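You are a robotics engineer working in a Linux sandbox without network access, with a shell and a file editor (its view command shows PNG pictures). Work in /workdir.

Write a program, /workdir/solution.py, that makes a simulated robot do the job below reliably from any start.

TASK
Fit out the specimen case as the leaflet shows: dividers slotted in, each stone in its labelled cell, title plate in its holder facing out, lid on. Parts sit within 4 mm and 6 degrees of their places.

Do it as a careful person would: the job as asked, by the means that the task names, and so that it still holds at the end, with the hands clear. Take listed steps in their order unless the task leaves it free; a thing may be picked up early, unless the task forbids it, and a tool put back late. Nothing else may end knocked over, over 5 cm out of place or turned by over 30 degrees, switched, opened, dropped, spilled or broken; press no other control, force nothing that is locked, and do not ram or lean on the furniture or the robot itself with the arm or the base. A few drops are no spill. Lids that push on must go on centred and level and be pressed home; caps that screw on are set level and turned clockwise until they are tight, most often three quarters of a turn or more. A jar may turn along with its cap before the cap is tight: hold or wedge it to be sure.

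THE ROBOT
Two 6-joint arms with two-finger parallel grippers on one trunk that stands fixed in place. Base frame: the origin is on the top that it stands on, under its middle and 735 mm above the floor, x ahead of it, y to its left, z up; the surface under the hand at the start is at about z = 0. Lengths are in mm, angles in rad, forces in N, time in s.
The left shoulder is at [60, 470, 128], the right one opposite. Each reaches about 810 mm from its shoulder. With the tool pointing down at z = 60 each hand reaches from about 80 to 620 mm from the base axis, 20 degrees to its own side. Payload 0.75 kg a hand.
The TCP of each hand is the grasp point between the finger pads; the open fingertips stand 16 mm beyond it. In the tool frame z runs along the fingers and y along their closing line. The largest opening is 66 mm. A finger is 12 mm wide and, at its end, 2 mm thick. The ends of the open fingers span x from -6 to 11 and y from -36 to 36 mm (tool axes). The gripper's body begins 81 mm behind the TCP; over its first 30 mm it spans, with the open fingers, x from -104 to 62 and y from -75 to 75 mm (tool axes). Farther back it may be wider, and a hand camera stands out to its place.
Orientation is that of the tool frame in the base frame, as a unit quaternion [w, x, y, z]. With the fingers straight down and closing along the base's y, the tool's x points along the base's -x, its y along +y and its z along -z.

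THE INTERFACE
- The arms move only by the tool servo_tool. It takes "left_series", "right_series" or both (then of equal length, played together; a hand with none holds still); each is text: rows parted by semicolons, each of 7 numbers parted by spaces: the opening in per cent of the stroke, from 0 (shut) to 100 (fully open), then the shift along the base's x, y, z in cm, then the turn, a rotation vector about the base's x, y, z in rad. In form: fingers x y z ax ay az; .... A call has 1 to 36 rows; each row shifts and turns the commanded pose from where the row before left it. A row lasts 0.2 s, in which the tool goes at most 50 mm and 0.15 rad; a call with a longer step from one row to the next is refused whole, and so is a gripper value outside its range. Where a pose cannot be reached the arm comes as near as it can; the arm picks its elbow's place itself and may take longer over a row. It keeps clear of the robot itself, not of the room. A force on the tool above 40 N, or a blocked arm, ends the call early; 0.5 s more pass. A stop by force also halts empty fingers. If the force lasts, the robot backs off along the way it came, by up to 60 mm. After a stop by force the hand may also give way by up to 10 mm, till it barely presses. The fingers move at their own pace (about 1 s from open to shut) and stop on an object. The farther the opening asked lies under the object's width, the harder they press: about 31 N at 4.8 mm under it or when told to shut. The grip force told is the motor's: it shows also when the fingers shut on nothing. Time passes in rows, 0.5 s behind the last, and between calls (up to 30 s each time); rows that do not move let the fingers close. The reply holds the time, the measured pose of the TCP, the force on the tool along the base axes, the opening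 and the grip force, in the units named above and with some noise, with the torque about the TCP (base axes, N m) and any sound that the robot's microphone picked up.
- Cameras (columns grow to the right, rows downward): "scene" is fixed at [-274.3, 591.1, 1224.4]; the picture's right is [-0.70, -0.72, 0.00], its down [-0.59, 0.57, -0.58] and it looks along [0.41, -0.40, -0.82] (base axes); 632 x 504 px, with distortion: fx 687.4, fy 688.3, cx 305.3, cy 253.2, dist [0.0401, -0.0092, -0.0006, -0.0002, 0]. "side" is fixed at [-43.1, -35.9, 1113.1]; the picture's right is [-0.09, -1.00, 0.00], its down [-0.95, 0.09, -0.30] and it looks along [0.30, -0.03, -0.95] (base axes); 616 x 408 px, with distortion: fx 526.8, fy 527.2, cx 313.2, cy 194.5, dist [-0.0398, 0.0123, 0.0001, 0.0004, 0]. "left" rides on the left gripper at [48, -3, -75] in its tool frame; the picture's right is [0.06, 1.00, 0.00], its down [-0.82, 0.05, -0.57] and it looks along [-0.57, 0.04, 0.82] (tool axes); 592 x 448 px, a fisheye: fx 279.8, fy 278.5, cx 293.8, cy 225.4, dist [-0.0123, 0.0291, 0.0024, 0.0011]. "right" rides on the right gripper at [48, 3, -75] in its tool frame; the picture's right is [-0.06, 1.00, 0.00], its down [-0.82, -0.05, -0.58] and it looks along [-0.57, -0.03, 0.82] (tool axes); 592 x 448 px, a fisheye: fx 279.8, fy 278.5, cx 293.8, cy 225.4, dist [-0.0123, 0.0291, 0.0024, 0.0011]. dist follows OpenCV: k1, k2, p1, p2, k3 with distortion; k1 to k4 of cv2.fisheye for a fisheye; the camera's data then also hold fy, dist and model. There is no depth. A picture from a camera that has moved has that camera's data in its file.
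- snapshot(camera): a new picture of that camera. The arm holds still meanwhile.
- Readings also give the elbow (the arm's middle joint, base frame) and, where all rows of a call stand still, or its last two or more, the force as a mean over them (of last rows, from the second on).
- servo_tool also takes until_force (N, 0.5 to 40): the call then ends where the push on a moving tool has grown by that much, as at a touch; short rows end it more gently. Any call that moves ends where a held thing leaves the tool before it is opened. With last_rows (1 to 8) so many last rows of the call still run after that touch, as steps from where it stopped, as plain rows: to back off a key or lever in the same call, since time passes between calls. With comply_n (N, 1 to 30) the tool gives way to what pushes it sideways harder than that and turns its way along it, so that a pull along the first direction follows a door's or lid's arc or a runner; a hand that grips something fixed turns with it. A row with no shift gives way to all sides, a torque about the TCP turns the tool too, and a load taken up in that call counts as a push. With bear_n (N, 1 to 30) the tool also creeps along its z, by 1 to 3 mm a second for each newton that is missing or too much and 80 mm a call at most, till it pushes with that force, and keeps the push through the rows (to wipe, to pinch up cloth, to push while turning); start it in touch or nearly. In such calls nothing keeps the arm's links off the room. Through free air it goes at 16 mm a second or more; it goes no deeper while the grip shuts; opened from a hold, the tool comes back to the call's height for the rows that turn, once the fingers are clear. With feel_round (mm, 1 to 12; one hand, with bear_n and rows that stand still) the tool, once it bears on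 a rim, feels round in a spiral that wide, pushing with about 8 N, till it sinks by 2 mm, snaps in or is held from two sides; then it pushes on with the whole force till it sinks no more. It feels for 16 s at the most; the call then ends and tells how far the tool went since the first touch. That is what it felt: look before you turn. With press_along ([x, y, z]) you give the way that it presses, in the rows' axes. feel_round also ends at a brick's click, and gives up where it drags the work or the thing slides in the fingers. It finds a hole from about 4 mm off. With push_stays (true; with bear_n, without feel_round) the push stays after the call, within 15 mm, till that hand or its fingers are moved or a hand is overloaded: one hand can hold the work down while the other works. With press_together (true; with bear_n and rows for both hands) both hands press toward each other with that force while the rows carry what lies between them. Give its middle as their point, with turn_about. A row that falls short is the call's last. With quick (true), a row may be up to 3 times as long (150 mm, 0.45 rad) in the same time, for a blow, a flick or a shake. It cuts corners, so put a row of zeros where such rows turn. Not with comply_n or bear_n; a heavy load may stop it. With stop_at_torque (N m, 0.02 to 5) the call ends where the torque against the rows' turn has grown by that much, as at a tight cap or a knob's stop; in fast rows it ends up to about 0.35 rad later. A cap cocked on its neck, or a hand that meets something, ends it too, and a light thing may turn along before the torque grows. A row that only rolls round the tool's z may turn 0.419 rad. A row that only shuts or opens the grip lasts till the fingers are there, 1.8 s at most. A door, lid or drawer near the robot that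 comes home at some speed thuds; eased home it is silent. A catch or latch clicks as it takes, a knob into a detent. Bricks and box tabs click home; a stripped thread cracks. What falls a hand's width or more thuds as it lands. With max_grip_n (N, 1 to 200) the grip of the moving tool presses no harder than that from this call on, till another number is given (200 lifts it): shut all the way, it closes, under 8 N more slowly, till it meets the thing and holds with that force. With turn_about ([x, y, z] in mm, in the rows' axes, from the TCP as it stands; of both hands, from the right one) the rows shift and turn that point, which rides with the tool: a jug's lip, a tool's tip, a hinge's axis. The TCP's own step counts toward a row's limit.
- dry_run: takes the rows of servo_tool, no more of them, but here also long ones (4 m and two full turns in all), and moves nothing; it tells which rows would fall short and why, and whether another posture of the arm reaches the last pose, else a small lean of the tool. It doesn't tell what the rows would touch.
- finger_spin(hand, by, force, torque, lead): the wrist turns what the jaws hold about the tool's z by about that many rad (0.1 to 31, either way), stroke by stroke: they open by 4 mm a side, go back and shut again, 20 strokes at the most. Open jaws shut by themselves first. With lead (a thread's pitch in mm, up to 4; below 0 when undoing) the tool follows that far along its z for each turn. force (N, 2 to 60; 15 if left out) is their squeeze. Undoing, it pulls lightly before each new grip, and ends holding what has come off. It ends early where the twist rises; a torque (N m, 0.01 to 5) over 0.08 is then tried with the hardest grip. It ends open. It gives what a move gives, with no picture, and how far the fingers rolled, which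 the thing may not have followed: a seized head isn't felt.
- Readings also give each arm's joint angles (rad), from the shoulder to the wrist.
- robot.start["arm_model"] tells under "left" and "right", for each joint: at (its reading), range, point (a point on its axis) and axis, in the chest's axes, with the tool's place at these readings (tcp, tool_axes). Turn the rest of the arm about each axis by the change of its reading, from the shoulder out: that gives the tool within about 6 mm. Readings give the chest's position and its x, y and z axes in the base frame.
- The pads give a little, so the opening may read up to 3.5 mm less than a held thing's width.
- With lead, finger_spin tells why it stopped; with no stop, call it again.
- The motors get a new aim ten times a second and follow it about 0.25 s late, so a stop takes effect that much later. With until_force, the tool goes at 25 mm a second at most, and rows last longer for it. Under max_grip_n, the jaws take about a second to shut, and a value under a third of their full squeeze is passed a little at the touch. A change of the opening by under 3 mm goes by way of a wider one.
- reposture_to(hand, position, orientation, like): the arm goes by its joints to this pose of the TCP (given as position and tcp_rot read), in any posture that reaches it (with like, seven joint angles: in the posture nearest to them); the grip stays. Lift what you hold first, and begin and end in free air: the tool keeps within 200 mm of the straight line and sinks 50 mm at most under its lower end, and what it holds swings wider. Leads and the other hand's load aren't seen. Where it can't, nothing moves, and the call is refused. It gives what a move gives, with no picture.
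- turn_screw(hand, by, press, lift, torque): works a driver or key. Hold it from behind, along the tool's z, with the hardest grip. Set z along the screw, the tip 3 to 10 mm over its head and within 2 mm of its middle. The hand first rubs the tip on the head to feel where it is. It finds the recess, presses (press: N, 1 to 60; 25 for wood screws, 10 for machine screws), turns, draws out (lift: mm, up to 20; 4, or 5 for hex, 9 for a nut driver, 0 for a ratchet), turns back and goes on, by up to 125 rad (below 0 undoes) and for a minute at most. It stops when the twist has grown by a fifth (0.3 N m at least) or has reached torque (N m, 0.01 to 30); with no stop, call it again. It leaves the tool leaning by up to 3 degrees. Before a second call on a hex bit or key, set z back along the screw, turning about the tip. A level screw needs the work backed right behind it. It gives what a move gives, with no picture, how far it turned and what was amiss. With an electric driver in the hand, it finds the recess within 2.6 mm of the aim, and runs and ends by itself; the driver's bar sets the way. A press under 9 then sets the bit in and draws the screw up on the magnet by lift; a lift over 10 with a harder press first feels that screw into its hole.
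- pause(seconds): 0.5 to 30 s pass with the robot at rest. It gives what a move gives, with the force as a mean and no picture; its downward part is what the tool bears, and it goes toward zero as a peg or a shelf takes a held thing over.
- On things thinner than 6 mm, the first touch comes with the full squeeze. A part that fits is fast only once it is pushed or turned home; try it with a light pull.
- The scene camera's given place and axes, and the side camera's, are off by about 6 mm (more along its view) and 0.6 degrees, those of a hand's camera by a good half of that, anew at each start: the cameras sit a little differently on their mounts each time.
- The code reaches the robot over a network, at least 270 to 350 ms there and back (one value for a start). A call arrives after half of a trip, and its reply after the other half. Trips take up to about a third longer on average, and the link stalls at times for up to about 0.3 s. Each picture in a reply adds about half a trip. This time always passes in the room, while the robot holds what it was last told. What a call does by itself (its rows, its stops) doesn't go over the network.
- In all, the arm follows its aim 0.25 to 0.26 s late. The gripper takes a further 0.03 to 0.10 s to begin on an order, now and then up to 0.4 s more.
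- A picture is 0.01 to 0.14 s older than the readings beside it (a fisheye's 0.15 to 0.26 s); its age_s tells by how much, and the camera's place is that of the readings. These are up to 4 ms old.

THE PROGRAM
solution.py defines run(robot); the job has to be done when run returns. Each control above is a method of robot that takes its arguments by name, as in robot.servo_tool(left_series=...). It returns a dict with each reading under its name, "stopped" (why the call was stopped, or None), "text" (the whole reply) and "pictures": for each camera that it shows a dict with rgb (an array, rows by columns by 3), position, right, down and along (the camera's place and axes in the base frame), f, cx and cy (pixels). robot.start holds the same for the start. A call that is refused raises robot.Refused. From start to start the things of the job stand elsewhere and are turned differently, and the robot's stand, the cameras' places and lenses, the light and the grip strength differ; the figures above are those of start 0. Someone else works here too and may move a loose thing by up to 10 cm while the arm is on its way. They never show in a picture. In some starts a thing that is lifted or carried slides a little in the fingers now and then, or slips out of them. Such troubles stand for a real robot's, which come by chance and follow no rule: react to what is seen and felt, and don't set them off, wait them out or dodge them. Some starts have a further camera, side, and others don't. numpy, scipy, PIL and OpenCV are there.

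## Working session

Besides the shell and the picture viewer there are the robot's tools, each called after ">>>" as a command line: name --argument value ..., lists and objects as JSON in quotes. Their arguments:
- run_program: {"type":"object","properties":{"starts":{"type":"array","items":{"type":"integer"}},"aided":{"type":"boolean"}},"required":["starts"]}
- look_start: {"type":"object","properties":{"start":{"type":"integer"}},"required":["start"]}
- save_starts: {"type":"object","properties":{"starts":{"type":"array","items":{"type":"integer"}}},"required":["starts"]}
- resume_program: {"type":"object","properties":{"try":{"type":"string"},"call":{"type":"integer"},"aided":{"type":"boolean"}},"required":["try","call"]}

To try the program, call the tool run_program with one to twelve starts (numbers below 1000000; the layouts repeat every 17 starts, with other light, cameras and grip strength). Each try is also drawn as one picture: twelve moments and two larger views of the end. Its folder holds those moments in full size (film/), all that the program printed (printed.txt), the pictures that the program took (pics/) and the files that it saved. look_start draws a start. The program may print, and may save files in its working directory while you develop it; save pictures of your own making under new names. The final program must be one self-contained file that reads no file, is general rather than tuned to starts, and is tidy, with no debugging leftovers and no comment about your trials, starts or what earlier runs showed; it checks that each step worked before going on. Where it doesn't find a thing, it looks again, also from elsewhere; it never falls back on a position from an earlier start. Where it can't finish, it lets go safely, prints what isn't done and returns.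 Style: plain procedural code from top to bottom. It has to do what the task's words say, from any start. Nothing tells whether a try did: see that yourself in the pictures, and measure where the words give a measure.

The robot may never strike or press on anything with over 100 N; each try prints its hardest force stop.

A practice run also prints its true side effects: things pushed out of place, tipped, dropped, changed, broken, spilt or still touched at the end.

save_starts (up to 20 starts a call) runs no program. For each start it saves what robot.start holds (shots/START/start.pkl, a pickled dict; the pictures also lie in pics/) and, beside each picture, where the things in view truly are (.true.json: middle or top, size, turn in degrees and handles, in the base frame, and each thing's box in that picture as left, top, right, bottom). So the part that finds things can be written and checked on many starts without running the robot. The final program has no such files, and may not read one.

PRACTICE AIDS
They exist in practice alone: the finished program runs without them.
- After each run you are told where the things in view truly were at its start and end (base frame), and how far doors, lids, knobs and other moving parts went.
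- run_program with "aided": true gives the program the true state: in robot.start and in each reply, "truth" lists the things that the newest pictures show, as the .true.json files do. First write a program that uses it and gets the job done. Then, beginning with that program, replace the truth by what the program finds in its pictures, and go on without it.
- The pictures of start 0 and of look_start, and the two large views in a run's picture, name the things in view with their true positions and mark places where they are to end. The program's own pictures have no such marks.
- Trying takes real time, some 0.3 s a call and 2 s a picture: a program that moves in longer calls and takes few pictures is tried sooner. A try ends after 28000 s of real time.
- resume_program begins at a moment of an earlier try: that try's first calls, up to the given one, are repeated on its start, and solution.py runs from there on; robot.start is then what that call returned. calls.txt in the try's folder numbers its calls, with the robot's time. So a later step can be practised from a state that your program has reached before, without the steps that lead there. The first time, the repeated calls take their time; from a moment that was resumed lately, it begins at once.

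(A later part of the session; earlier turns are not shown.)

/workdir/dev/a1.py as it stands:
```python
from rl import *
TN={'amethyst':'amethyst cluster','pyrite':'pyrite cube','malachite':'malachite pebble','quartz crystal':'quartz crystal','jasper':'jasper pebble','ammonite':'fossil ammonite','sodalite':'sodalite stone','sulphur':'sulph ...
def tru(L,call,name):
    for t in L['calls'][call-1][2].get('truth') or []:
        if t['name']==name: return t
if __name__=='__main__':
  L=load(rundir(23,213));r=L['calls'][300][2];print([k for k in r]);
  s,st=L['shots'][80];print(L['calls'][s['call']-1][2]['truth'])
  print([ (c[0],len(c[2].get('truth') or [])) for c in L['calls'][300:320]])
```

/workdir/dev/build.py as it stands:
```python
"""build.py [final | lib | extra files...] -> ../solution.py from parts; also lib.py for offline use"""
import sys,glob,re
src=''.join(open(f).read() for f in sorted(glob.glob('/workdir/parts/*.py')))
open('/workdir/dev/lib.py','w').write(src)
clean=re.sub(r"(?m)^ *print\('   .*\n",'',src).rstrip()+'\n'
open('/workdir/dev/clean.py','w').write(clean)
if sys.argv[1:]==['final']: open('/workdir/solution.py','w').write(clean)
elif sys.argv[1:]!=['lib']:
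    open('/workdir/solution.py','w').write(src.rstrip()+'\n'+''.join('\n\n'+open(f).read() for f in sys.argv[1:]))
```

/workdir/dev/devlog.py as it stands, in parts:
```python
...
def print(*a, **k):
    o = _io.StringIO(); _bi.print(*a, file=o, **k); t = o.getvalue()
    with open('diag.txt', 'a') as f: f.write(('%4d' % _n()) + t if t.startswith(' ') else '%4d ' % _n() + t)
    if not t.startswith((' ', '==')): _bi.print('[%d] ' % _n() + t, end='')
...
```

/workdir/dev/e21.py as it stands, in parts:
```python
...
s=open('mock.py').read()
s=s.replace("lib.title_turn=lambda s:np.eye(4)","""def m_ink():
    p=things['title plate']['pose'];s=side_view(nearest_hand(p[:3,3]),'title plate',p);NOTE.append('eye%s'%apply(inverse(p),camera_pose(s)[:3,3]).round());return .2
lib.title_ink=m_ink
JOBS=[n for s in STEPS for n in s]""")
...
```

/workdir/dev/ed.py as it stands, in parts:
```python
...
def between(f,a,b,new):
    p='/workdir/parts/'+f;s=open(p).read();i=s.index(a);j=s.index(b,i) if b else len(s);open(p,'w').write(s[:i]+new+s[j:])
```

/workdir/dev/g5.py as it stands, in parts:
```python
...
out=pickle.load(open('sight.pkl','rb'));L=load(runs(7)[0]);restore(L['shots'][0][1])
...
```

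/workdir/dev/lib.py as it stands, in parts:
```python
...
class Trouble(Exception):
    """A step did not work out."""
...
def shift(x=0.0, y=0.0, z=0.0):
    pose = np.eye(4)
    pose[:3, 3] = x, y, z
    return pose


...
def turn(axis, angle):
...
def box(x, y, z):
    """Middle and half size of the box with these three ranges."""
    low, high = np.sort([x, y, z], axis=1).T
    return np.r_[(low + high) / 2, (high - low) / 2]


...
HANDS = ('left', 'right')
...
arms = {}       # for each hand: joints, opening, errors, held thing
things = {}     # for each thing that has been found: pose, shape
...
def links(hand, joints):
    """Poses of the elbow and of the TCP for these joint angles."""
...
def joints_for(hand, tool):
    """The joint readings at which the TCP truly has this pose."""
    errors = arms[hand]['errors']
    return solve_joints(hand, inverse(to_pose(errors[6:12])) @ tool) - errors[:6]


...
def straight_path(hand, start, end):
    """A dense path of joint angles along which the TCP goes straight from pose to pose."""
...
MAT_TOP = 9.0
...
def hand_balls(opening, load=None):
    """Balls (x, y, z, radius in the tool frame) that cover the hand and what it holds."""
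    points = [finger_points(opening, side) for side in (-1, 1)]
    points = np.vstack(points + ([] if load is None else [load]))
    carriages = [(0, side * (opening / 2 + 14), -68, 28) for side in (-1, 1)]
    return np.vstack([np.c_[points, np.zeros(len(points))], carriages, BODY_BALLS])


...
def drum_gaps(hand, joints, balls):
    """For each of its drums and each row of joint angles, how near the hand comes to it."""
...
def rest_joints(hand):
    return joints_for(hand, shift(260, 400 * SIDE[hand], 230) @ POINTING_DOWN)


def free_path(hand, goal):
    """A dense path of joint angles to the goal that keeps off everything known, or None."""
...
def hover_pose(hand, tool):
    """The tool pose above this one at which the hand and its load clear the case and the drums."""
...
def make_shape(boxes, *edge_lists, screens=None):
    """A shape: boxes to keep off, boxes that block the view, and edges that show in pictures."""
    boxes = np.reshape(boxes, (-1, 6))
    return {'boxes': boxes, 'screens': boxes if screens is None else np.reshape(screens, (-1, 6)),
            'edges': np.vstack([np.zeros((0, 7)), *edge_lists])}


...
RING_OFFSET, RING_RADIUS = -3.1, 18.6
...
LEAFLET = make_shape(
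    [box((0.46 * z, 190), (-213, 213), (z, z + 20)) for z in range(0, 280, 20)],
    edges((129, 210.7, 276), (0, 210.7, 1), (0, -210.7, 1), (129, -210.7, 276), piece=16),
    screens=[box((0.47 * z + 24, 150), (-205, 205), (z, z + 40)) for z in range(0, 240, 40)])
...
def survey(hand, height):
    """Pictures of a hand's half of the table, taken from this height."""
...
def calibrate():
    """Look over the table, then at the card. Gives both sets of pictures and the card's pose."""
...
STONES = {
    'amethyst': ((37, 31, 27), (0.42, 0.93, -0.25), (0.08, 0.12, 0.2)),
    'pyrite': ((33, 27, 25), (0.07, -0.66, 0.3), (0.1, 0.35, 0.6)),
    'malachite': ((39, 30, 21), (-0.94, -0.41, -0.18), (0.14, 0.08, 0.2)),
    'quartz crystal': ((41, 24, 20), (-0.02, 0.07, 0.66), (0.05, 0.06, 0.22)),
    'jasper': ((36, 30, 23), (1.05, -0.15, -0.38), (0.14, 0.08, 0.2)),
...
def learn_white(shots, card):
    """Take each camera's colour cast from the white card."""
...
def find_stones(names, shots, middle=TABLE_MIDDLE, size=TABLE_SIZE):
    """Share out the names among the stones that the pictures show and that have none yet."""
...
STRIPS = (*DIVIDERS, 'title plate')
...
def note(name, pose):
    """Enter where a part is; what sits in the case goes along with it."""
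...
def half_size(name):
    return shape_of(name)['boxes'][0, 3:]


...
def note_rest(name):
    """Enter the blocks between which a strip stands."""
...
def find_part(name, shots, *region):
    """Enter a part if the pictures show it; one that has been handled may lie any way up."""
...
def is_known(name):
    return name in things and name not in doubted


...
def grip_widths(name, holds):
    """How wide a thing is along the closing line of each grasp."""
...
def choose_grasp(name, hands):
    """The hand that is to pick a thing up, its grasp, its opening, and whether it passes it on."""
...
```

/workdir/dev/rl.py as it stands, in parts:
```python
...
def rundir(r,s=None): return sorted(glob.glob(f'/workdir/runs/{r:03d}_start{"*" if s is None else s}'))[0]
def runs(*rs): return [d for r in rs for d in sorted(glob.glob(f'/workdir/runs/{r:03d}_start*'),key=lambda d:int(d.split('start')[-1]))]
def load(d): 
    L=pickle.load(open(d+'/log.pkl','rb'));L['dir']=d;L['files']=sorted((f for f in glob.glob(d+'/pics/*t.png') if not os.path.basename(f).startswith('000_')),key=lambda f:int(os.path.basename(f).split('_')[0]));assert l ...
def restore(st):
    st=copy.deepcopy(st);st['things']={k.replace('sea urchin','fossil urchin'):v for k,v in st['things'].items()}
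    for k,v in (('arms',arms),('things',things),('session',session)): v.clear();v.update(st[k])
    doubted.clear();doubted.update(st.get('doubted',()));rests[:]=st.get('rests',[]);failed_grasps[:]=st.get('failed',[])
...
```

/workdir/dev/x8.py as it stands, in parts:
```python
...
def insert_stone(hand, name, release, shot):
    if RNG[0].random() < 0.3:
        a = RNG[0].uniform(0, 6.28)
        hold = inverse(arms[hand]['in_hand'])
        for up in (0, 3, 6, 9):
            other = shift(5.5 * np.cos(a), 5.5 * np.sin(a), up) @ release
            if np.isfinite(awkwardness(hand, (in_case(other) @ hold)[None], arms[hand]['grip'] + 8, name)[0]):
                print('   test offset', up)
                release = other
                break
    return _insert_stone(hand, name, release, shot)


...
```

```bash
cd /workdir/dev; cat > e38.py <<'EOF'
from ed import *
between('80_locate.py',"def explore():",None,'''def find_surroundings(shots):
    """Enter the mat, and the shelf and the leaflet that stand beyond it."""
    for height in (350, 300, None):
        unseen = things.pop('unseen')
        find_part('mat', shots)
        if is_known('mat'):
            find_part('leaflet', shots, things['mat']['pose'][:2, 3] + (240, 0), (160, 800))
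        if is_known('leaflet') or height is None:
            break
        things['unseen'] = unseen
        shots = shots + [shot for hand in HANDS for shot in survey(hand, height)]
    if not is_known('mat'):
        things['unseen'] = unseen
        raise Trouble('the mat was not found')
    mat = things['mat']['pose'] @ turn('z', np.pi * (things['mat']['pose'][0, 0] < 0))
    note('shelf', mat)
    if not is_known('leaflet'):
        # The hands then keep off a wider leaflet that stands right at the edge of the mat.
        wider = make_shape(LEAFLET['boxes'] * (1, 1, 1, 1, 1.3, 1), screens=[])
        things['unseen'] = {'pose': mat @ shift(165, 0, -MAT_TOP), 'shape': wider}


def explore():
    """Look over the table, learn the arms' errors and find the things of the job."""
    # Until it has been seen, the space beyond the hands counts as taken.
    things['unseen'] = {'pose': np.eye(4), 'shape': make_shape(
        [box((495, 700), (-260, 260), (0, 310)), box((600, 850), (-260, -900), (0, 150))],
        screens=[])}
    shots, card_shots, card = calibrate()
    learn_white(card_shots, card)
    note('case', card @ shift(-RING_OFFSET))
    find_surroundings(shots)
    for name in ('lid', *STRIPS):
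        find_part(name, shots)
    for name in filter(is_known, STRIPS):
        note_rest(name)
    find_stones(list(STONES), shots + card_shots)


'''.rstrip('\n')+'\n\n\n')
EOF
tail -c 200 ../parts_021/80_locate.py | od -c | tail -3; head -c 100 ../parts/85_plan.py | od -c | head -2; python e38.py; python build.py lib; awk 'length>100' clean.py; grep -n -B4 -A2 "^# Choosing hands" clean.py
cat > c2.py <<'EOF'
from a1 import *
import lib,sys
lib.print=lambda *a,**k:None
rng=np.random.default_rng(int(sys.argv[1]));out=[]
for d in runs(24)[int(sys.argv[1])::2]:
    if d.endswith('214'): d=rundir(23,214)
    L=load(d);st=[s for _,s in L['shots'] if 'seat' in s['things'].get('amethyst',{})][0]
    for k in range(14):
        restore(st);n=rng.choice(['quartz crystal','jasper','ammonite','obsidian'])
        if n not in things: continue
        for h in HANDS: arms[h]['joints']=rest_joints(h)
        b=rng.uniform(-1.4,1.4);r=rng.uniform(63,90)+(6 if n in('quartz crystal','ammonite') else 0)
        things[n]['pose']=shift(r*np.cos(b),r*np.sin(b),half_size(n)[2])@turn('z',rng.uniform(0,6.28))
        try:
            h,hold,op,passing=choose_grasp(n,HANDS);tool=things[n]['pose']@hold;arms[h]['opening']=op;arms[h]['width']=op
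            hv=hover_pose(h,tool);fp=free_path(h,joints_for(h,hv))
            g=drum_gaps(h,straight_path(h,hv,tool),hand_balls(op)).min(1)
            print(d[-3:],n[:6],round(r),round(b,1),h,'tilt %.0f'%np.degrees(np.arccos(-tool[2,2])),'w+%.0f'%(grip_widths(n,hold)-things[n]['widths'].min()),passing,'gaps',g[1:].round(),'hover',(hv-tool)[:3,3].round(),fp is not None)
            out.append((h,op,links(h,joints_for(h,hv))[1],links(h,joints_for(h,tool))[1]))
        except Trouble as t: print(d[-3:],n[:6],round(r),round(b,1),t)
pickle.dump(out,open('c2_%s.pkl'%sys.argv[1],'wb'))
EOF
export OMP_NUM_THREADS=1; python c2.py 0 > /tmp/o0 & python c2.py 1 > /tmp/o1; wait; cat /tmp/o0 /tmp/o1
```

```text
0000260   S   )   ,       s   h   o   t   s       +       c   a   r   d
0000300   _   s   h   o   t   s   )  \n
0000310
0000000   #       -   -   -   -   -   -   -   -   -   -   -   -   -   -
0000020   -   -   -   -   -   -   -   -   -   -   -   -   -   -   -   -
1633-    find_stones(list(STONES), shots + card_shots)
1634-
1635-
1636-# --------------------------------------------------------------------------
1637:# Choosing hands, grasps and ways to put things in
1638-# --------------------------------------------------------------------------
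1639-
210 obsidi 64 -0.6 left tilt 24 w+4 False gaps [ 6. 10.] hover [ 24. -17.  68.] True
210 ammoni 94 0.9 right tilt 24 w+1 True gaps [21. 40.] hover [ 9. 10. 72.] True
210 obsidi 88 0.1 right tilt 12 w+6 False gaps [13. 21.] hover [14.  1. 70.] True
210 ammoni 92 -1.4 right tilt 24 w+1 True gaps [21. 38.] hover [  3. -16.  72.] True
210 obsidi 86 -0.9 left tilt 24 w+4 False gaps [14. 33.] hover [ 10. -12.  68.] True
210 ammoni 80 -0.6 right tilt 24 w+1 True gaps [24. 31.] hover [11. -7. 72.] True
210 quartz 86 0.5 left tilt 24 w+0 False gaps [22. 29.] hover [12.  6. 71.] True
210 quartz 96 -0.3 left tilt 24 w+3 False gaps [31. 40.] hover [ 0.  0. 68.] True
210 jasper 82 0.4 right tilt 24 w+6 False gaps [17. 35.] hover [16.  8. 68.] True
210 ammoni 88 -1.0 right tilt 24 w+1 True gaps [24. 37.] hover [  7. -11.  72.] True
210 jasper 87 -0.0 left tilt 24 w+0 False gaps [23. 30.] hover [11. -1. 68.] True
210 jasper 78 -0.4 left tilt 24 w+1 False gaps [14. 22.] hover [19. -9. 71.] True
210 ammoni 80 -0.5 right tilt 24 w+0 True gaps [20. 31.] hover [15. -7. 72.] True
210 ammoni 86 -0.8 right tilt 24 w+1 True gaps [27. 35.] hover [ 7. -7. 72.] True
213 jasper 69 0.8 left tilt 24 w+5 False gaps [15. 20.] hover [13. 13. 68.] True
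213 obsidi 72 -1.2 right tilt 24 w+6 True gaps [15. 19.] hover [  7. -20.  71.] True
213 obsidi 69 0.8 left tilt 24 w+3 False gaps [16. 20.] hover [12. 13. 68.] True
213 jasper 68 -0.3 left tilt 24 w+3 False gaps [12. 16.] hover [22. -6. 68.] True
213 ammoni 87 -0.6 left tilt 24 w+3 False gaps [27. 33.] hover [ 6. -4. 72.] True
213 ammoni 79 1.2 left tilt 24 w+0 False gaps [13. 32.] hover [ 7. 18. 69.] True
213 ammoni 81 1.2 left tilt 24 w+3 False gaps [24. 31.] hover [ 1.  3. 72.] True
213 ammoni 80 -0.0 left tilt 24 w+0 False gaps [12. 28.] hover [23.  2. 69.] True
213 jasper 75 1.3 left tilt 24 w+3 False gaps [13. 28.] hover [ 7. 20. 68.] True
213 obsidi 77 -0.0 left tilt 24 w+4 False gaps [21. 25.] hover [14.  0. 68.] True
213 quartz 88 0.7 left tilt 36 w+0 False gaps [ 9. 19.] hover [13.  9. 70.] True
213 jasper 83 -1.1 right tilt 24 w+2 True gaps [24. 30.] hover [  6. -11.  71.] True
213 ammoni 92 -1.4 right tilt 24 w+2 False gaps [24. 38.] hover [  3. -11.  72.] True
213 obsidi 67 1.3 left tilt 24 w+5 False gaps [12. 19.] hover [ 7. 21. 68.] True
215 jasper 76 0.9 left tilt 24 w+4 False gaps [23. 24.] hover [ 7.  9. 68.] True
215 obsidi 88 0.8 left tilt 12 w+5 False gaps [16. 17.] hover [12. 14. 67.] True
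215 jasper 88 -0.2 left tilt 24 w+0 False gaps [25. 39.] hover [ 9. -1. 68.] True
215 ammoni 86 0.6 left tilt 12 w+0 False gaps [14. 15.] hover [16. 11. 68.] True
215 obsidi 83 -1.4 right tilt 36 w+7 True gaps [15. 34.] hover [  6. -21.  72.] True
215 ammoni 71 1.2 left tilt 24 w+0 True gaps [15. 18.] hover [ 6. 16. 72.] True
215 ammoni 81 -0.4 left tilt 24 w+0 True gaps [24. 31.] hover [ 9. -4. 72.] True
215 quartz 76 0.2 left tilt 24 w+15 True gaps [16. 25.] hover [18.  4. 71.] True
215 quartz 72 -0.8 right tilt 24 w+4 False gaps [ 8. 10.] hover [ 18. -19.  68.] True
215 obsidi 78 0.2 left tilt 24 w+8 False gaps [18. 28.] hover [16.  3. 68.] True
215 quartz 80 -0.6 right tilt 24 w+4 False gaps [14. 17.] hover [ 14. -10.  68.] True
215 ammoni 95 0.4 left tilt 24 w+0 True gaps [30. 44.] hover [ 3.  1. 72.] True
215 quartz 92 0.3 left tilt 36 w+0 False gaps [21. 28.] hover [12.  3. 73.] True
215 ammoni 94 -0.3 left tilt 12 w+0 False gaps [17. 27.] hover [ 8. -2. 68.] True
212 jasper 67 1.3 left tilt 24 w+6 False gaps [ 6. 12.] hover [ 9. 27. 68.] True
212 ammoni 80 -0.5 right tilt 36 w+1 True gaps [26. 44.] hover [ 9. -5. 73.] True
212 jasper 64 0.1 left tilt 24 w+6 False gaps [10. 14.] hover [25.  3. 68.] True
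212 jasper 72 0.1 left tilt 24 w+6 False gaps [18. 22.] hover [17.  2. 68.] True
212 quartz 73 -0.1 right tilt 24 w+0 False gaps [ 5. 14.] hover [29. -5. 71.] True
212 jasper 70 -0.8 right tilt 24 w+3 False gaps [14. 12.] hover [ 15. -17.  68.] True
212 quartz 95 -0.0 right tilt 24 w+0 False gaps [28. 38.] hover [ 0.  0. 68.] True
212 jasper 78 0.6 left tilt 24 w+6 False gaps [20. 26.] hover [14. 10. 68.] True
212 ammoni 83 1.3 left tilt 24 w+0 True gaps [17. 27.] hover [ 5. 19. 72.] True
212 quartz 90 0.3 right tilt 24 w+0 False gaps [23. 33.] hover [ 3.  1. 68.] True
212 obsidi 77 -1.3 right tilt 24 w+3 False gaps [ 9. 21.] hover [  8. -25.  68.] True
212 obsidi 80 -1.2 right tilt 24 w+1 False gaps [20. 23.] hover [  5. -13.  68.] True
212 quartz 92 -0.7 right tilt 24 w+0 False gaps [16. 35.] hover [ 8. -6. 68.] True
212 ammoni 89 0.0 left tilt 24 w+1 True gaps [24. 41.] hover [12.  1. 72.] True
214 ammoni 90 0.5 left tilt 24 w+0 True gaps [29. 38.] hover [ 4.  2. 72.] True
214 obsidi 68 0.8 left tilt 24 w+0 False gaps [15. 17.] hover [13. 15. 68.] True
214 quartz 93 1.0 right tilt 36 w+2 False gaps [19. 28.] hover [ 8. 12. 70.] True
214 obsidi 63 -0.6 left tilt 24 w+5 False gaps [7. 9.] hover [ 22. -16.  68.] True
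214 jasper 71 0.9 left tilt 24 w+4 False gaps [17. 19.] hover [11. 14. 68.] True
214 ammoni 91 0.4 right tilt 24 w+0 True gaps [30. 41.] hover [ 5.  2. 72.] True
214 obsidi 87 -0.0 left tilt 24 w+0 False gaps [28. 33.] hover [ 6. -0. 68.] True
214 quartz 70 0.3 right tilt 24 w+11 True gaps [12. 20.] hover [23.  6. 71.] True
214 jasper 87 0.9 left tilt 24 w+0 False gaps [30. 36.] hover [ 3.  4. 68.] True
214 obsidi 84 -0.7 right tilt 24 w+4 True gaps [23. 33.] hover [10. -8. 71.] True
214 obsidi 85 -1.2 right tilt 24 w+4 True gaps [25. 33.] hover [  4. -11.  71.] True
214 obsidi 72 -0.3 left tilt 24 w+5 False gaps [16. 18.] hover [18. -7. 68.] True
214 ammoni 69 -0.3 right tilt 24 w+1 True gaps [13. 20.] hover [23. -7. 72.] True
214 quartz 72 -0.2 left tilt 36 w+11 False gaps [11. 16.] hover [24. -5. 70.] True
218 obsidi 81 0.6 left tilt 24 w+2 False gaps [18. 31.] hover [14.  9. 68.] True
218 jasper 80 1.0 left tilt 24 w+2 False gaps [14. 31.] hover [11. 17. 68.] True
218 jasper 68 0.1 left tilt 24 w+0 False gaps [18. 19.] hover [17.  2. 68.] True
218 jasper 70 -0.7 left tilt 24 w+3 False gaps [ 9. 20.] hover [ 20. -16.  68.] True
218 obsidi 82 0.7 left tilt 24 w+1 False gaps [24. 32.] hover [ 8.  7. 68.] True
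218 jasper 74 -0.3 left tilt 24 w+2 False gaps [17. 25.] hover [16. -6. 68.] True
218 ammoni 92 0.2 left tilt 24 w+2 True gaps [31. 41.] hover [ 0.  0. 72.] True
218 jasper 75 -0.4 left tilt 24 w+0 False gaps [16. 24.] hover [17. -7. 71.] True
218 quartz 77 -0.8 right tilt 24 w+4 False gaps [16. 16.] hover [ 12. -13.  68.] True
218 quartz 85 -0.5 right tilt 24 w+0 False gaps [18. 25.] hover [13. -7. 68.] True
218 obsidi 84 0.8 left tilt 24 w+1 False gaps [27. 34.] hover [ 2.  2. 68.] True
218 obsidi 82 1.2 left tilt 24 w+2 False gaps [15. 32.] hover [ 8. 15. 68.] True
218 ammoni 75 -0.0 left tilt 36 w+1 True gaps [23. 42.] hover [11. -0. 73.] True
218 quartz 90 0.0 left tilt 24 w+12 True gaps [25. 40.] hover [10. -0. 71.] True
```

```bash
cd /workdir/dev; sed -i 's/if RNG\[0\].random() < 0.3:/if RNG[0].random() < 0.15:/' x8.py; python build.py x8.py devlog.py; cp -r ../parts ../parts_e38
```

```text
(no output)
```

>>> run_program --starts '[210,212,213,214,218,219]' --aided true

```text
start 210: the program ran to its end; ended at 1332 s after 503 calls; force stops 0; side effects: none; picture: runs/026_start210/film.png
truly, at the start (base frame, mm): specimen case middle [353.0, 90.0, 35.0], turned -5.0 degrees; short divider middle [470.0, -250.0, 22.0], turned -90.0 degrees; short divider middle [430.0, -250.0, 22.0], turned -90.0 degrees; short divider middle [390.0, -250.0, 22.0], turned -90.0 degrees; long divider middle [200.0, 345.0, 22.0], turned -90.0 degrees; long divider middle [255.0, 345.0, 22.0], turned -90.0 degrees; amethyst cluster middle [256.0, -66.0, 23.0], turned -161.0 degrees; pyrite cube middle [324.0, -144.0, 22.0], turned 43.0 degrees; malachite pebble middle [106.0, 65.0, 11.0], turned -10.0 degrees; quartz crystal middle [265.0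, -437.0, 10.0], turned 156.0 degrees; jasper pebble middle [404.0, -92.0, 21.0], turned -1.0 degrees; fossil ammonite middle [195.0, -206.0, 17.0], turned 121.0 degrees; sodalite stone middle [328.0, -210.0, 22.0], turned -168.0 degrees; sulphur lump middle [67.0, 159.0, 13.0], turned -162.0 degrees; obsidian stone middle [175.0, 43.0, 20.0], turned -22.0 degrees; rose quartz middle [127.0, -325.0, 13.0], turned 151.0 degrees
truly, at the end (base frame, mm): specimen case middle [353.0, 90.0, 35.0], turned -5.0 degrees; short divider middle [291.0, 99.0, 32.0], turned -95.0 degrees; short divider middle [415.0, 88.0, 32.0], turned -95.0 degrees; short divider middle [353.0, 93.0, 32.0], turned 85.0 degrees; long divider middle [350.0, 62.0, 32.0], turned 175.0 degrees; long divider middle [356.0, 124.0, 32.0], turned -5.0 degrees; amethyst cluster middle [267.0, 160.0, 33.0], turned 129.0 degrees; pyrite cube middle [325.0, 159.0, 32.0], turned 85.0 degrees; malachite pebble middle [390.0, 152.0, 30.0], turned 83.0 degrees; quartz crystal middle [434.0, 147.0, 29.0], turned -98.0 degrees; jasper pebble middle [262.0, 102.0, 31.0], turned -79.0 degrees; fossil ammonite middle [321.0, 97.0, 27.0], turned -170.0 degrees; sodalite stone middle [384.0, 89.0, 32.0], turned 65.0 degrees; sulphur lump middle [446.0, 85.0, 32.0], turned 175.0 degrees; obsidian stone middle [255.0, 40.0, 30.0], turned 42.0 degrees; rose quartz middle [318.0, 33.0, 32.0], turned -10.0 degrees
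[286] quartz crystal: the fingers did not close on the quartz crystal
[289] quartz crystal: it is left in its cell, 16.6 mm from the middle
[296] beside mast jasper right 6.0 [ 67. -22.  16.]
[301] miss [ 0.2  1.6  3.2  0.  -0.  -0. ]
[333] ammonite: the ammonite is not where it was
[502] nudged ['quartz crystal', 'sulphur']

start 212: the program ran to its end; ended at 1148 s after 442 calls; force stops 0; side effects: none; picture: runs/026_start212/film.png
truly, at the start (base frame, mm): specimen case middle [397.0, -50.0, 35.0], turned -90.0 degrees; short divider middle [520.0, -350.0, 22.0], turned -90.0 degrees; short divider middle [480.0, -350.0, 22.0], turned -90.0 degrees; short divider middle [440.0, -350.0, 22.0], turned -90.0 degrees; long divider middle [250.0, 245.0, 22.0], turned -90.0 degrees; long divider middle [305.0, 245.0, 22.0], turned -90.0 degrees; amethyst cluster middle [137.0, -112.0, 14.0], turned -102.0 degrees; pyrite cube middle [446.0, -228.0, 22.0], turned -86.0 degrees; malachite pebble middle [100.0, -282.0, 11.0], turned -83.0 degrees; quartz crystal middle [207.0, -271.0, 10.0], turned -95.0 degrees; jasper pebble middle [231.0, -547.0, 12.0], turned -37.0 degrees; fossil ammonite middle [161.0, -187.0, 8.0], turned -60.0 degrees; sodalite stone middle [378.0, -310.0, 22.0], turned -168.0 degrees; sulphur lump middle [248.0, -11.0, 22.0], turned -172.0 degrees; obsidian stone middle [399.0, -378.0, 20.0], turned 32.0 degrees; rose quartz middle [676.0, -310.0, 13.0], turned 4.0 degrees
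truly, at the end (base frame, mm): specimen case middle [397.0, -50.0, 35.0], turned -90.0 degrees; short divider middle [400.0, -112.0, 32.0], turned 0.0 degrees; short divider middle [400.0, 12.0, 32.0], turned 0.0 degrees; short divider middle [400.0, -50.0, 32.0], turned 0.0 degrees; long divider middle [431.0, -50.0, 32.0], turned 90.0 degrees; long divider middle [369.0, -50.0, 32.0], turned 90.0 degrees; amethyst cluster middle [464.0, 41.0, 33.0], turned -79.0 degrees; pyrite cube middle [461.0, -20.0, 32.0], turned -135.0 degrees; malachite pebble middle [462.0, -81.0, 30.0], turned 6.0 degrees; quartz crystal middle [461.0, -143.0, 29.0], turned -179.0 degrees; jasper pebble middle [399.0, 44.0, 31.0], turned -89.0 degrees; fossil ammonite middle [399.0, -20.0, 27.0], turned -148.0 degrees; sodalite stone middle [402.0, -81.0, 32.0], turned -108.0 degrees; sulphur lump middle [400.0, -144.0, 32.0], turned 136.0 degrees; obsidian stone middle [338.0, 42.0, 30.0], turned 30.0 degrees; rose quartz middle [337.0, -18.0, 32.0], turned -24.0 degrees
[251] beside mast quartz crystal right 11.0 [ 61. -42.  14.]
[254] miss [ 0.4  0.8  1.  -0.  -0.  -0. ]
[441] nudged ['obsidian']

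start 213: the program ran to its end; ended at 1416 s after 539 calls; force stops 0; side effects: none; picture: runs/026_start213/film.png
truly, at the start (base frame, mm): specimen case middle [397.0, 50.0, 35.0], turned -90.0 degrees; short divider middle [520.0, -250.0, 22.0], turned -90.0 degrees; short divider middle [480.0, -250.0, 22.0], turned -90.0 degrees; short divider middle [440.0, -250.0, 22.0], turned -90.0 degrees; long divider middle [250.0, 345.0, 22.0], turned -90.0 degrees; long divider middle [305.0, 345.0, 22.0], turned -90.0 degrees; amethyst cluster middle [206.0, -29.0, 18.0], turned -178.0 degrees; pyrite cube middle [341.0, -118.0, 22.0], turned -36.0 degrees; malachite pebble middle [211.0, -287.0, 17.0], turned -22.0 degrees; quartz crystal middle [285.0, -205.0, 19.0], turned -136.0 degrees; jasper pebble middle [393.0, -451.0, 12.0], turned 157.0 degrees; fossil ammonite middle [171.0, -365.0, 8.0], turned 159.0 degrees; sodalite stone middle [161.0, 23.0, 13.0], turned -43.0 degrees; sulphur lump middle [172.0, 131.0, 13.0], turned 34.0 degrees; obsidian stone middle [94.0, -147.0, 11.0], turned -166.0 degrees; rose quartz middle [640.0, -268.0, 13.0], turned 137.0 degrees
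truly, at the end (base frame, mm): specimen case middle [397.0, 50.0, 35.0], turned -90.0 degrees; short divider middle [400.0, -12.0, 32.0], turned 0.0 degrees; short divider middle [400.0, 50.0, 32.0], turned 180.0 degrees; short divider middle [400.0, 112.0, 32.0], turned 0.0 degrees; long divider middle [431.0, 50.0, 32.0], turned 90.0 degrees; long divider middle [369.0, 50.0, 32.0], turned -90.0 degrees; amethyst cluster middle [462.0, 142.0, 33.0], turned 56.0 degrees; pyrite cube middle [460.0, 82.0, 32.0], turned 94.0 degrees; malachite pebble middle [462.0, 19.0, 30.0], turned 51.0 degrees; quartz crystal middle [462.0, -43.0, 29.0], turned -23.0 degrees; jasper pebble middle [399.0, 144.0, 31.0], turned -87.0 degrees; fossil ammonite middle [400.0, 81.0, 27.0], turned -175.0 degrees; sodalite stone middle [399.0, 17.0, 32.0], turned 76.0 degrees; sulphur lump middle [401.0, -43.0, 31.0], turned 65.0 degrees; obsidian stone middle [338.0, 143.0, 30.0], turned -176.0 degrees; rose quartz middle [339.0, 80.0, 32.0], turned 160.0 degrees
[306] beside mast quartz crystal right 13.0 [ 24. -70.  14.]
[311] miss [-0.5  2.4  0.7  0.   0.   0. ]
[418] sulphur: the sulphur has slipped out of the fingers
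[538] nudged ['amethyst', 'pyrite', 'malachite', 'sulphur']

start 214: the program ran to its end; ended at 1448 s after 569 calls; force stops 0; side effects: none; picture: runs/026_start214/film.png
truly, at the start (base frame, mm): specimen case middle [397.0, 50.0, 35.0], turned -90.0 degrees; short divider middle [520.0, -250.0, 22.0], turned -90.0 degrees; short divider middle [480.0, -250.0, 22.0], turned -90.0 degrees; short divider middle [440.0, -250.0, 22.0], turned -90.0 degrees; long divider middle [250.0, 345.0, 22.0], turned -90.0 degrees; long divider middle [305.0, 345.0, 22.0], turned -90.0 degrees; amethyst cluster middle [119.0, -278.0, 14.0], turned -149.0 degrees; pyrite cube middle [184.0, -339.0, 13.0], turned 156.0 degrees; malachite pebble middle [190.0, 63.0, 11.0], turned -145.0 degrees; quartz crystal middle [144.0, -100.0, 10.0], turned 161.0 degrees; jasper pebble middle [258.0, -450.0, 12.0], turned 49.0 degrees; fossil ammonite middle [151.0, -38.0, 8.0], turned 72.0 degrees; sodalite stone middle [378.0, -210.0, 22.0], turned -168.0 degrees; sulphur lump middle [367.0, -141.0, 22.0], turned -101.0 degrees; obsidian stone middle [249.0, -231.0, 20.0], turned 173.0 degrees; rose quartz middle [353.0, -468.0, 13.0], turned -109.0 degrees
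truly, at the end (base frame, mm): specimen case middle [395.0, 47.0, 35.0], turned -90.0 degrees; short divider middle [399.0, -15.0, 32.0], turned 0.0 degrees; short divider middle [398.0, 47.0, 32.0], turned -180.0 degrees; short divider middle [398.0, 109.0, 32.0], turned 0.0 degrees; long divider middle [429.0, 47.0, 32.0], turned 90.0 degrees; long divider middle [367.0, 47.0, 32.0], turned -90.0 degrees; amethyst cluster middle [460.0, 139.0, 33.0], turned -58.0 degrees; pyrite cube middle [460.0, 79.0, 32.0], turned 44.0 degrees; malachite pebble middle [460.0, 17.0, 30.0], turned 132.0 degrees; quartz crystal middle [462.0, -46.0, 29.0], turned -22.0 degrees; jasper pebble middle [410.0, 142.0, 31.0], turned -132.0 degrees; fossil ammonite middle [398.0, 79.0, 27.0], turned 88.0 degrees; sodalite stone middle [400.0, 15.0, 32.0], turned -154.0 degrees; sulphur lump middle [398.0, -47.0, 32.0], turned -87.0 degrees; obsidian stone middle [335.0, 140.0, 30.0], turned 142.0 degrees; rose quartz middle [338.0, 77.0, 32.0], turned 119.0 degrees
[118] second long divider: the second long divider does not go into its slots
[127] second long divider: the second long divider does not go into its slots
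[331] beside mast quartz crystal right 11.0 [ 42. -63.  14.]
[336] miss [-0.7  1.8  1.9  0.  -0.   0. ]
[404] jasper: the fingers did not close on the jasper
[416] jasper: the jasper has slipped out of the fingers
[419] jasper: it is left in its cell, 12.8 mm from the middle
[568] nudged ['amethyst', 'amethyst', 'pyrite', 'malachite', 'jasper', 'jasper', 'obsidian']

start 218: the program ran to its end; ended at 1344 s after 512 calls; force stops 0; side effects: none; picture: runs/026_start218/film.png
truly, at the start (base frame, mm): specimen case middle [397.0, 50.0, 35.0], turned -90.0 degrees; short divider middle [520.0, -250.0, 22.0], turned -90.0 degrees; short divider middle [480.0, -250.0, 22.0], turned -90.0 degrees; short divider middle [440.0, -250.0, 22.0], turned -90.0 degrees; long divider middle [250.0, 345.0, 22.0], turned -90.0 degrees; long divider middle [305.0, 345.0, 22.0], turned -90.0 degrees; amethyst cluster middle [373.0, -442.0, 14.0], turned 40.0 degrees; pyrite cube middle [400.0, -281.0, 22.0], turned 72.0 degrees; malachite pebble middle [141.0, -31.0, 11.0], turned -4.0 degrees; quartz crystal middle [160.0, -203.0, 10.0], turned 146.0 degrees; jasper pebble middle [317.0, -200.0, 21.0], turned 139.0 degrees; fossil ammonite middle [386.0, -207.0, 17.0], turned 129.0 degrees; sodalite stone middle [158.0, -310.0, 13.0], turned 11.0 degrees; sulphur lump middle [282.0, -137.0, 22.0], turned 104.0 degrees; obsidian stone middle [150.0, -131.0, 11.0], turned -114.0 degrees; rose quartz middle [288.0, -449.0, 13.0], turned -115.0 degrees
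truly, at the end (base frame, mm): specimen case middle [397.0, 50.0, 35.0], turned -90.0 degrees; short divider middle [400.0, -12.0, 32.0], turned 0.0 degrees; short divider middle [400.0, 112.0, 32.0], turned 0.0 degrees; short divider middle [400.0, 50.0, 32.0], turned -180.0 degrees; long divider middle [431.0, 50.0, 32.0], turned 90.0 degrees; long divider middle [369.0, 50.0, 32.0], turned -90.0 degrees; amethyst cluster middle [461.0, 143.0, 33.0], turned 53.0 degrees; pyrite cube middle [462.0, 81.0, 32.0], turned 44.0 degrees; malachite pebble middle [463.0, 19.0, 30.0], turned 131.0 degrees; quartz crystal middle [461.0, -43.0, 29.0], turned -7.0 degrees; jasper pebble middle [401.0, 142.0, 31.0], turned 93.0 degrees; fossil ammonite middle [399.0, 81.0, 27.0], turned -106.0 degrees; sodalite stone middle [400.0, 18.0, 32.0], turned -147.0 degrees; sulphur lump middle [401.0, -44.0, 32.0], turned 103.0 degrees; obsidian stone middle [338.0, 141.0, 30.0], turned -119.0 degrees; rose quartz middle [337.0, 81.0, 32.0], turned 108.0 degrees
[296] beside mast quartz crystal right 13.0 [ 49. -58.  14.]
[301] miss [-0.5  1.8  1.5  0.  -0.  -0. ]
[511] nudged ['amethyst', 'pyrite', 'jasper']

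start 219: the program ran to its end; ended at 1152 s after 439 calls; force stops 0; side effects: none; picture: runs/026_start219/film.png
truly, at the start (base frame, mm): specimen case middle [397.0, -50.0, 35.0], turned -90.0 degrees; short divider middle [520.0, -350.0, 22.0], turned -90.0 degrees; short divider middle [480.0, -350.0, 22.0], turned -90.0 degrees; short divider middle [440.0, -350.0, 22.0], turned -90.0 degrees; long divider middle [250.0, 245.0, 22.0], turned -90.0 degrees; long divider middle [305.0, 245.0, 22.0], turned -90.0 degrees; amethyst cluster middle [414.0, -545.0, 14.0], turned 73.0 degrees; pyrite cube middle [231.0, -241.0, 22.0], turned 14.0 degrees; malachite pebble middle [236.0, -38.0, 20.0], turned 0.0 degrees; quartz crystal middle [110.0, -288.0, 10.0], turned 174.0 degrees; jasper pebble middle [396.0, -457.0, 21.0], turned -34.0 degrees; fossil ammonite middle [123.0, 18.0, 8.0], turned -120.0 degrees; sodalite stone middle [378.0, -310.0, 22.0], turned -168.0 degrees; sulphur lump middle [570.0, -320.0, 13.0], turned 145.0 degrees; obsidian stone middle [299.0, -308.0, 20.0], turned 156.0 degrees; rose quartz middle [515.0, -477.0, 22.0], turned -75.0 degrees
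truly, at the end (base frame, mm): specimen case middle [397.0, -50.0, 35.0], turned -90.0 degrees; short divider middle [400.0, -50.0, 32.0], turned 0.0 degrees; short divider middle [400.0, 12.0, 32.0], turned 0.0 degrees; short divider middle [400.0, -112.0, 32.0], turned 0.0 degrees; long divider middle [431.0, -50.0, 32.0], turned 90.0 degrees; long divider middle [369.0, -50.0, 32.0], turned 90.0 degrees; amethyst cluster middle [464.0, 45.0, 33.0], turned -129.0 degrees; pyrite cube middle [461.0, -21.0, 32.0], turned -135.0 degrees; malachite pebble middle [463.0, -80.0, 30.0], turned 0.0 degrees; quartz crystal middle [464.0, -142.0, 29.0], turned 173.0 degrees; jasper pebble middle [400.0, 41.0, 31.0], turned 121.0 degrees; fossil ammonite middle [400.0, -20.0, 27.0], turned 105.0 degrees; sodalite stone middle [403.0, -79.0, 32.0], turned -108.0 degrees; sulphur lump middle [401.0, -144.0, 32.0], turned 159.0 degrees; obsidian stone middle [338.0, 43.0, 30.0], turned -43.0 degrees; rose quartz middle [340.0, -20.0, 32.0], turned 15.0 degrees
[246] beside mast quartz crystal right 11.0 [ 68. -29.  14.]
[250] miss [ 0.5 -0.  -0.2 -0.   0.   0. ]
[407] carnelian: the carnelian is not where it was
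[438] nudged []
```

```bash
cd /workdir/dev; sed -i "s/if m:=re.search(r'nudge (left|right).*$/if m:=re.search(r\"nudge \\\\('(left|right)', np.float64\\\\((\\\\S+)\\\\), np.float64\\\\((\\\\S+)\\\\), np.float64\\\\((\\\\S+)\\\\)\\\\)\",l): line[name].append('N[c%s z%s]'%(m[2],m[4]))/" c1.py; OMP_NUM_THREADS=1 python c1.py 26; grep -h "wedged\|reach\|stopped" ../runs/026*/diag.txt | cut -c1-150; awk '$1>=268 && $1<=289' ../runs/026_start210/diag.txt | cut -c1-160; awk '$1>=385 && $1<=419' ../runs/026_start214/diag.txt | cut -c1-160
```

```text
210 quartz crystal 6.7(6.6) N[c12.3 z0.4] FAIL 16.6(17.3)
210 sulphur 3.4(3.1) N[c4.9 z-7.3] 0.4(0.1)
212 obsidian 3.2(3.3) N[c12.1 z-0.2] 1.5(1.0)
213 amethyst 8.1(7.9) N[c17.1 z1.4] 1.4(1.0)
213 pyrite 3.8(2.1) N[c6.1 z-7.0] 0.5(2.3)
213 malachite 3.4(3.1) N[c17.5 z0.1] 0.6(0.1)
213 sulphur 4.3(4.9) N[c6.3 z-4.3] 0.5(0.9)
214 amethyst 3.0(1.0) N[c10.4 z-1.6] 3.6(2.2) N[c12.0 z-1.6] 2.9(1.3)
214 pyrite 3.5(3.5) N[c6.3 z-4.0] 1.0(1.3)
214 malachite 3.3(2.8) N[c14.0 z0.1] 0.9(1.0)
214 jasper 6.9(6.9) N[c19.0 z2.6] FAIL 12.2(12.3) N[c22.5 z2.6] FAIL 12.9(12.1)
214 obsidian 5.1(5.0) N[c10.6 z-0.2] 0.9(1.1)
218 amethyst 5.3(3.7) N[c7.1 z-4.6] 1.9(1.1)
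218 pyrite 3.9(3.6) N[c6.6 z-4.0] 1.0(0.1)
218 jasper 3.0(4.1) N[c3.3 z-6.4] 2.0(1.3)
['2.3(3.1)', '0.4(2.8)', '1.5(0.5)', '2.1(1.6)', '1.5(1.8)', '1.4(1.4)', '0.9(0.6)', '2.0(1.4)', '2.8(?)', '1.1(?)', '2.9(2.8)', '1.3(1.5)', '0.3(0.1)', '0.9(1.1)', '0.3(1.1)', '2.3(1.5)', '1.1(1.9)', '1.5(1.0)', '1.3(1.5)', '3.3(?)', '0.5(?)', '0.5(0.1)', '1.1(1.5)', '0.2(0.1)', '2.7(2.3)', '0.6(0.1)', '1.9(1.3)', '0.5(?)', '1.0(?)', '0.9(1.9)', '1.2(1.0)', '0.9(0.9)', '2.2(1.5)', '1.9(2.1)', '0.9(?)', '1.6(?)', '1.5(0.9)', '1.4(1.1)', '0.9(1.1)', '1.5(1.0)', '1.7(1.3)', '2.3(1.0)', '1.7(1.5)', '3.7(?)', '1.1(?)', '1.5(2.8)', '2.1(3.2)', '1.7(0.9)', '1.7(2.1)', '2.7(2.0)', '1.1(1.0)', '2.3(3.1)', '1.2(1.3)', '0.3(0.1)', '2.0(2.1)', '1.3(?)', '1.4(?)']
amethyst [-0.7 -1.1] [1.4 0.7] 3.0
pyrite [ 1.  -0.3] [1.2 1.2] 3.3
malachite [ 0.  -0.4] [0.5 0.3] 1.1
quartz crystal [-0.3 -0.3] [0.4 0.4] 1.1
jasper [ 0.2 -0.5] [0.3 0.4] 1.2
ammonite [ 0.3 -0.4] [0.4 0.3] 0.9
sodalite [-0.  -0.5] [0.7 0.3] 1.5
sulphur [-0.2 -0.1] [0.8 0.5] 1.3
obsidian [ 0.1 -0.2] [0.8 0.6] 1.5
rose quartz [-0.1 -0.4] [0.3 0.8] 1.8
 418   [418] stopped: stopped in row 10 (left hand): the held thing left the tool; the commanded pose is now the measured one
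 403   [403] stopped: stopped in row 4 (left hand): the held thing left the tool; the commanded pose is now the measured one
 416   [416] stopped: stopped in row 6 (left hand): the held thing left the tool; the commanded pose is now the measured one
 524   wedged 33.4 36.5
 527   wedged 34.6 36.5
 310   [310] right hand out of reach, approached as far as the arm can: row 3 (row 3: the arm would meet the robot's body; short by 18.0 mm and 0.0 ra
 399   wedged 42.6 44.3
 474   wedged 31.7 36.3
 491   wedged 40.8 42.6
 316   wedged 40.7 44.7
 432   wedged 39.4 43.5
 268   at grasp [ 0.2  0.4  1.  -0.1 -0.1 -0.2]
 269   grip left quartz crystal 24.5 21.4
 272   confirm case 0.77 [-1.9  1.9  0.1  0.1  0.2 -0.3]
 272   test offset 0
 274   at [-0.2  1.6 -0.7  0.1  0.1  0. ] 1.0
 278   aligned 0.74 [ 1.6 -1.3 -0.2 -0.2 -0.3  0.4]
 278   in case quartz crystal 0.93
 278   crystal 0.7
 278   off middle [-2.2  6.3]
 278   nudge ('left', np.float64(12.3), np.float64(31.0), np.float64(0.4))
 280   confirm case 0.79 [ 1.7 -1.3 -0.2 -0.1 -0.3  0.4]
 284   at nudge [ 0.3  0.1  2.5 -0.2 -0.3 -0.2]
 285   grip left quartz crystal 24.9 0.0
 286 quartz crystal: the fingers did not close on the quartz crystal
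 289   aligned 0.68 [-0.4  0.6 -0.3 -0.  -0.  -0.1]
 289   in case quartz crystal 0.95
 289   crystal 0.66
 289   off middle [-1.8 16.5]
 289   nudge
 289   seat True 16.6 17.8 [-1.8 16.5 -0.2  0.1  0.1 -3. ]
 289 quartz crystal: it is left in its cell, 16.6 mm from the middle
 289   options [(11.1, 'left', 52, False), (7.8, 'right', 52, False), (11.7, 'left', 52, True), (8.9, 'right', 52, True), (11.5, 'left', 47, False), (8.2, 'righ
 385   grip left jasper 28.5 26.2
 388   confirm case 0.74 [ 0.5 -0.3  1.   0.1 -0.   0.1]
 388   test offset 9
 391   at [-1.3  0.5 -0.6  0.1  0.   0.1] 10.0
 395   aligned 0.73 [-0.2  0.2  0.1  0.1  0.  -0.1]
 395   in case jasper 0.98
 395   off middle [ 6.9 -0.3]
 395   nudge ('left', np.float64(19.0), np.float64(41.0), np.float64(2.6))
 397   confirm case 0.73 [-0.6  0.5  0.1  0.1  0.  -0.1]
 402   at nudge [-1.5 -0.6 -0.4 -0.   0.1 -0.2]
 403   [403] stopped: stopped in row 4 (left hand): the held thing left the tool; the commanded pose is now the measured one
 403   grip left jasper 34.1 0.0
 404 jasper: the fingers did not close on the jasper
 407   aligned 0.7 [-0.  -0.4  0.   0.1  0.1  0. ]
 407   in case jasper 1.02
 407   off middle [11.9  2.8]
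 407   nudge ('left', np.float64(22.5), np.float64(39.0), np.float64(2.6))
 409   confirm case 0.8 [ 0.4 -0.5  0.4 -0.2  0.  -0. ]
 414   at nudge [-0.2 -0.6  1.5 -0.1 -0.1 -0.1]
 415   grip left jasper 33.5 23.9
 416   [416] stopped: stopped in row 6 (left hand): the held thing left the tool; the commanded pose is now the measured one
 416 jasper: the jasper has slipped out of the fingers
 419   aligned 0.7 [-0.9  0.7 -0.5  0.3  0.2  0. ]
 419   in case jasper 1.02
 419   off middle [12.7  2. ]
 419   nudge
 419   seat True 12.8 27.7 [12.7  2.  -0.3  0.1 -0.  44.8]
 419 jasper: it is left in its cell, 12.8 mm from the middle
 419   off middle [-248.7 -119.1]
 419   seat True 276.5 282.3 [-248.7 -119.1  -20.1    0.1   -0.    15. ]
 419   options [(4.8, 'left', 57, False), (5.7, 'left', 47, False), (5.8, 'left', 46, False), (11.9, 'right', 46, False)]
```

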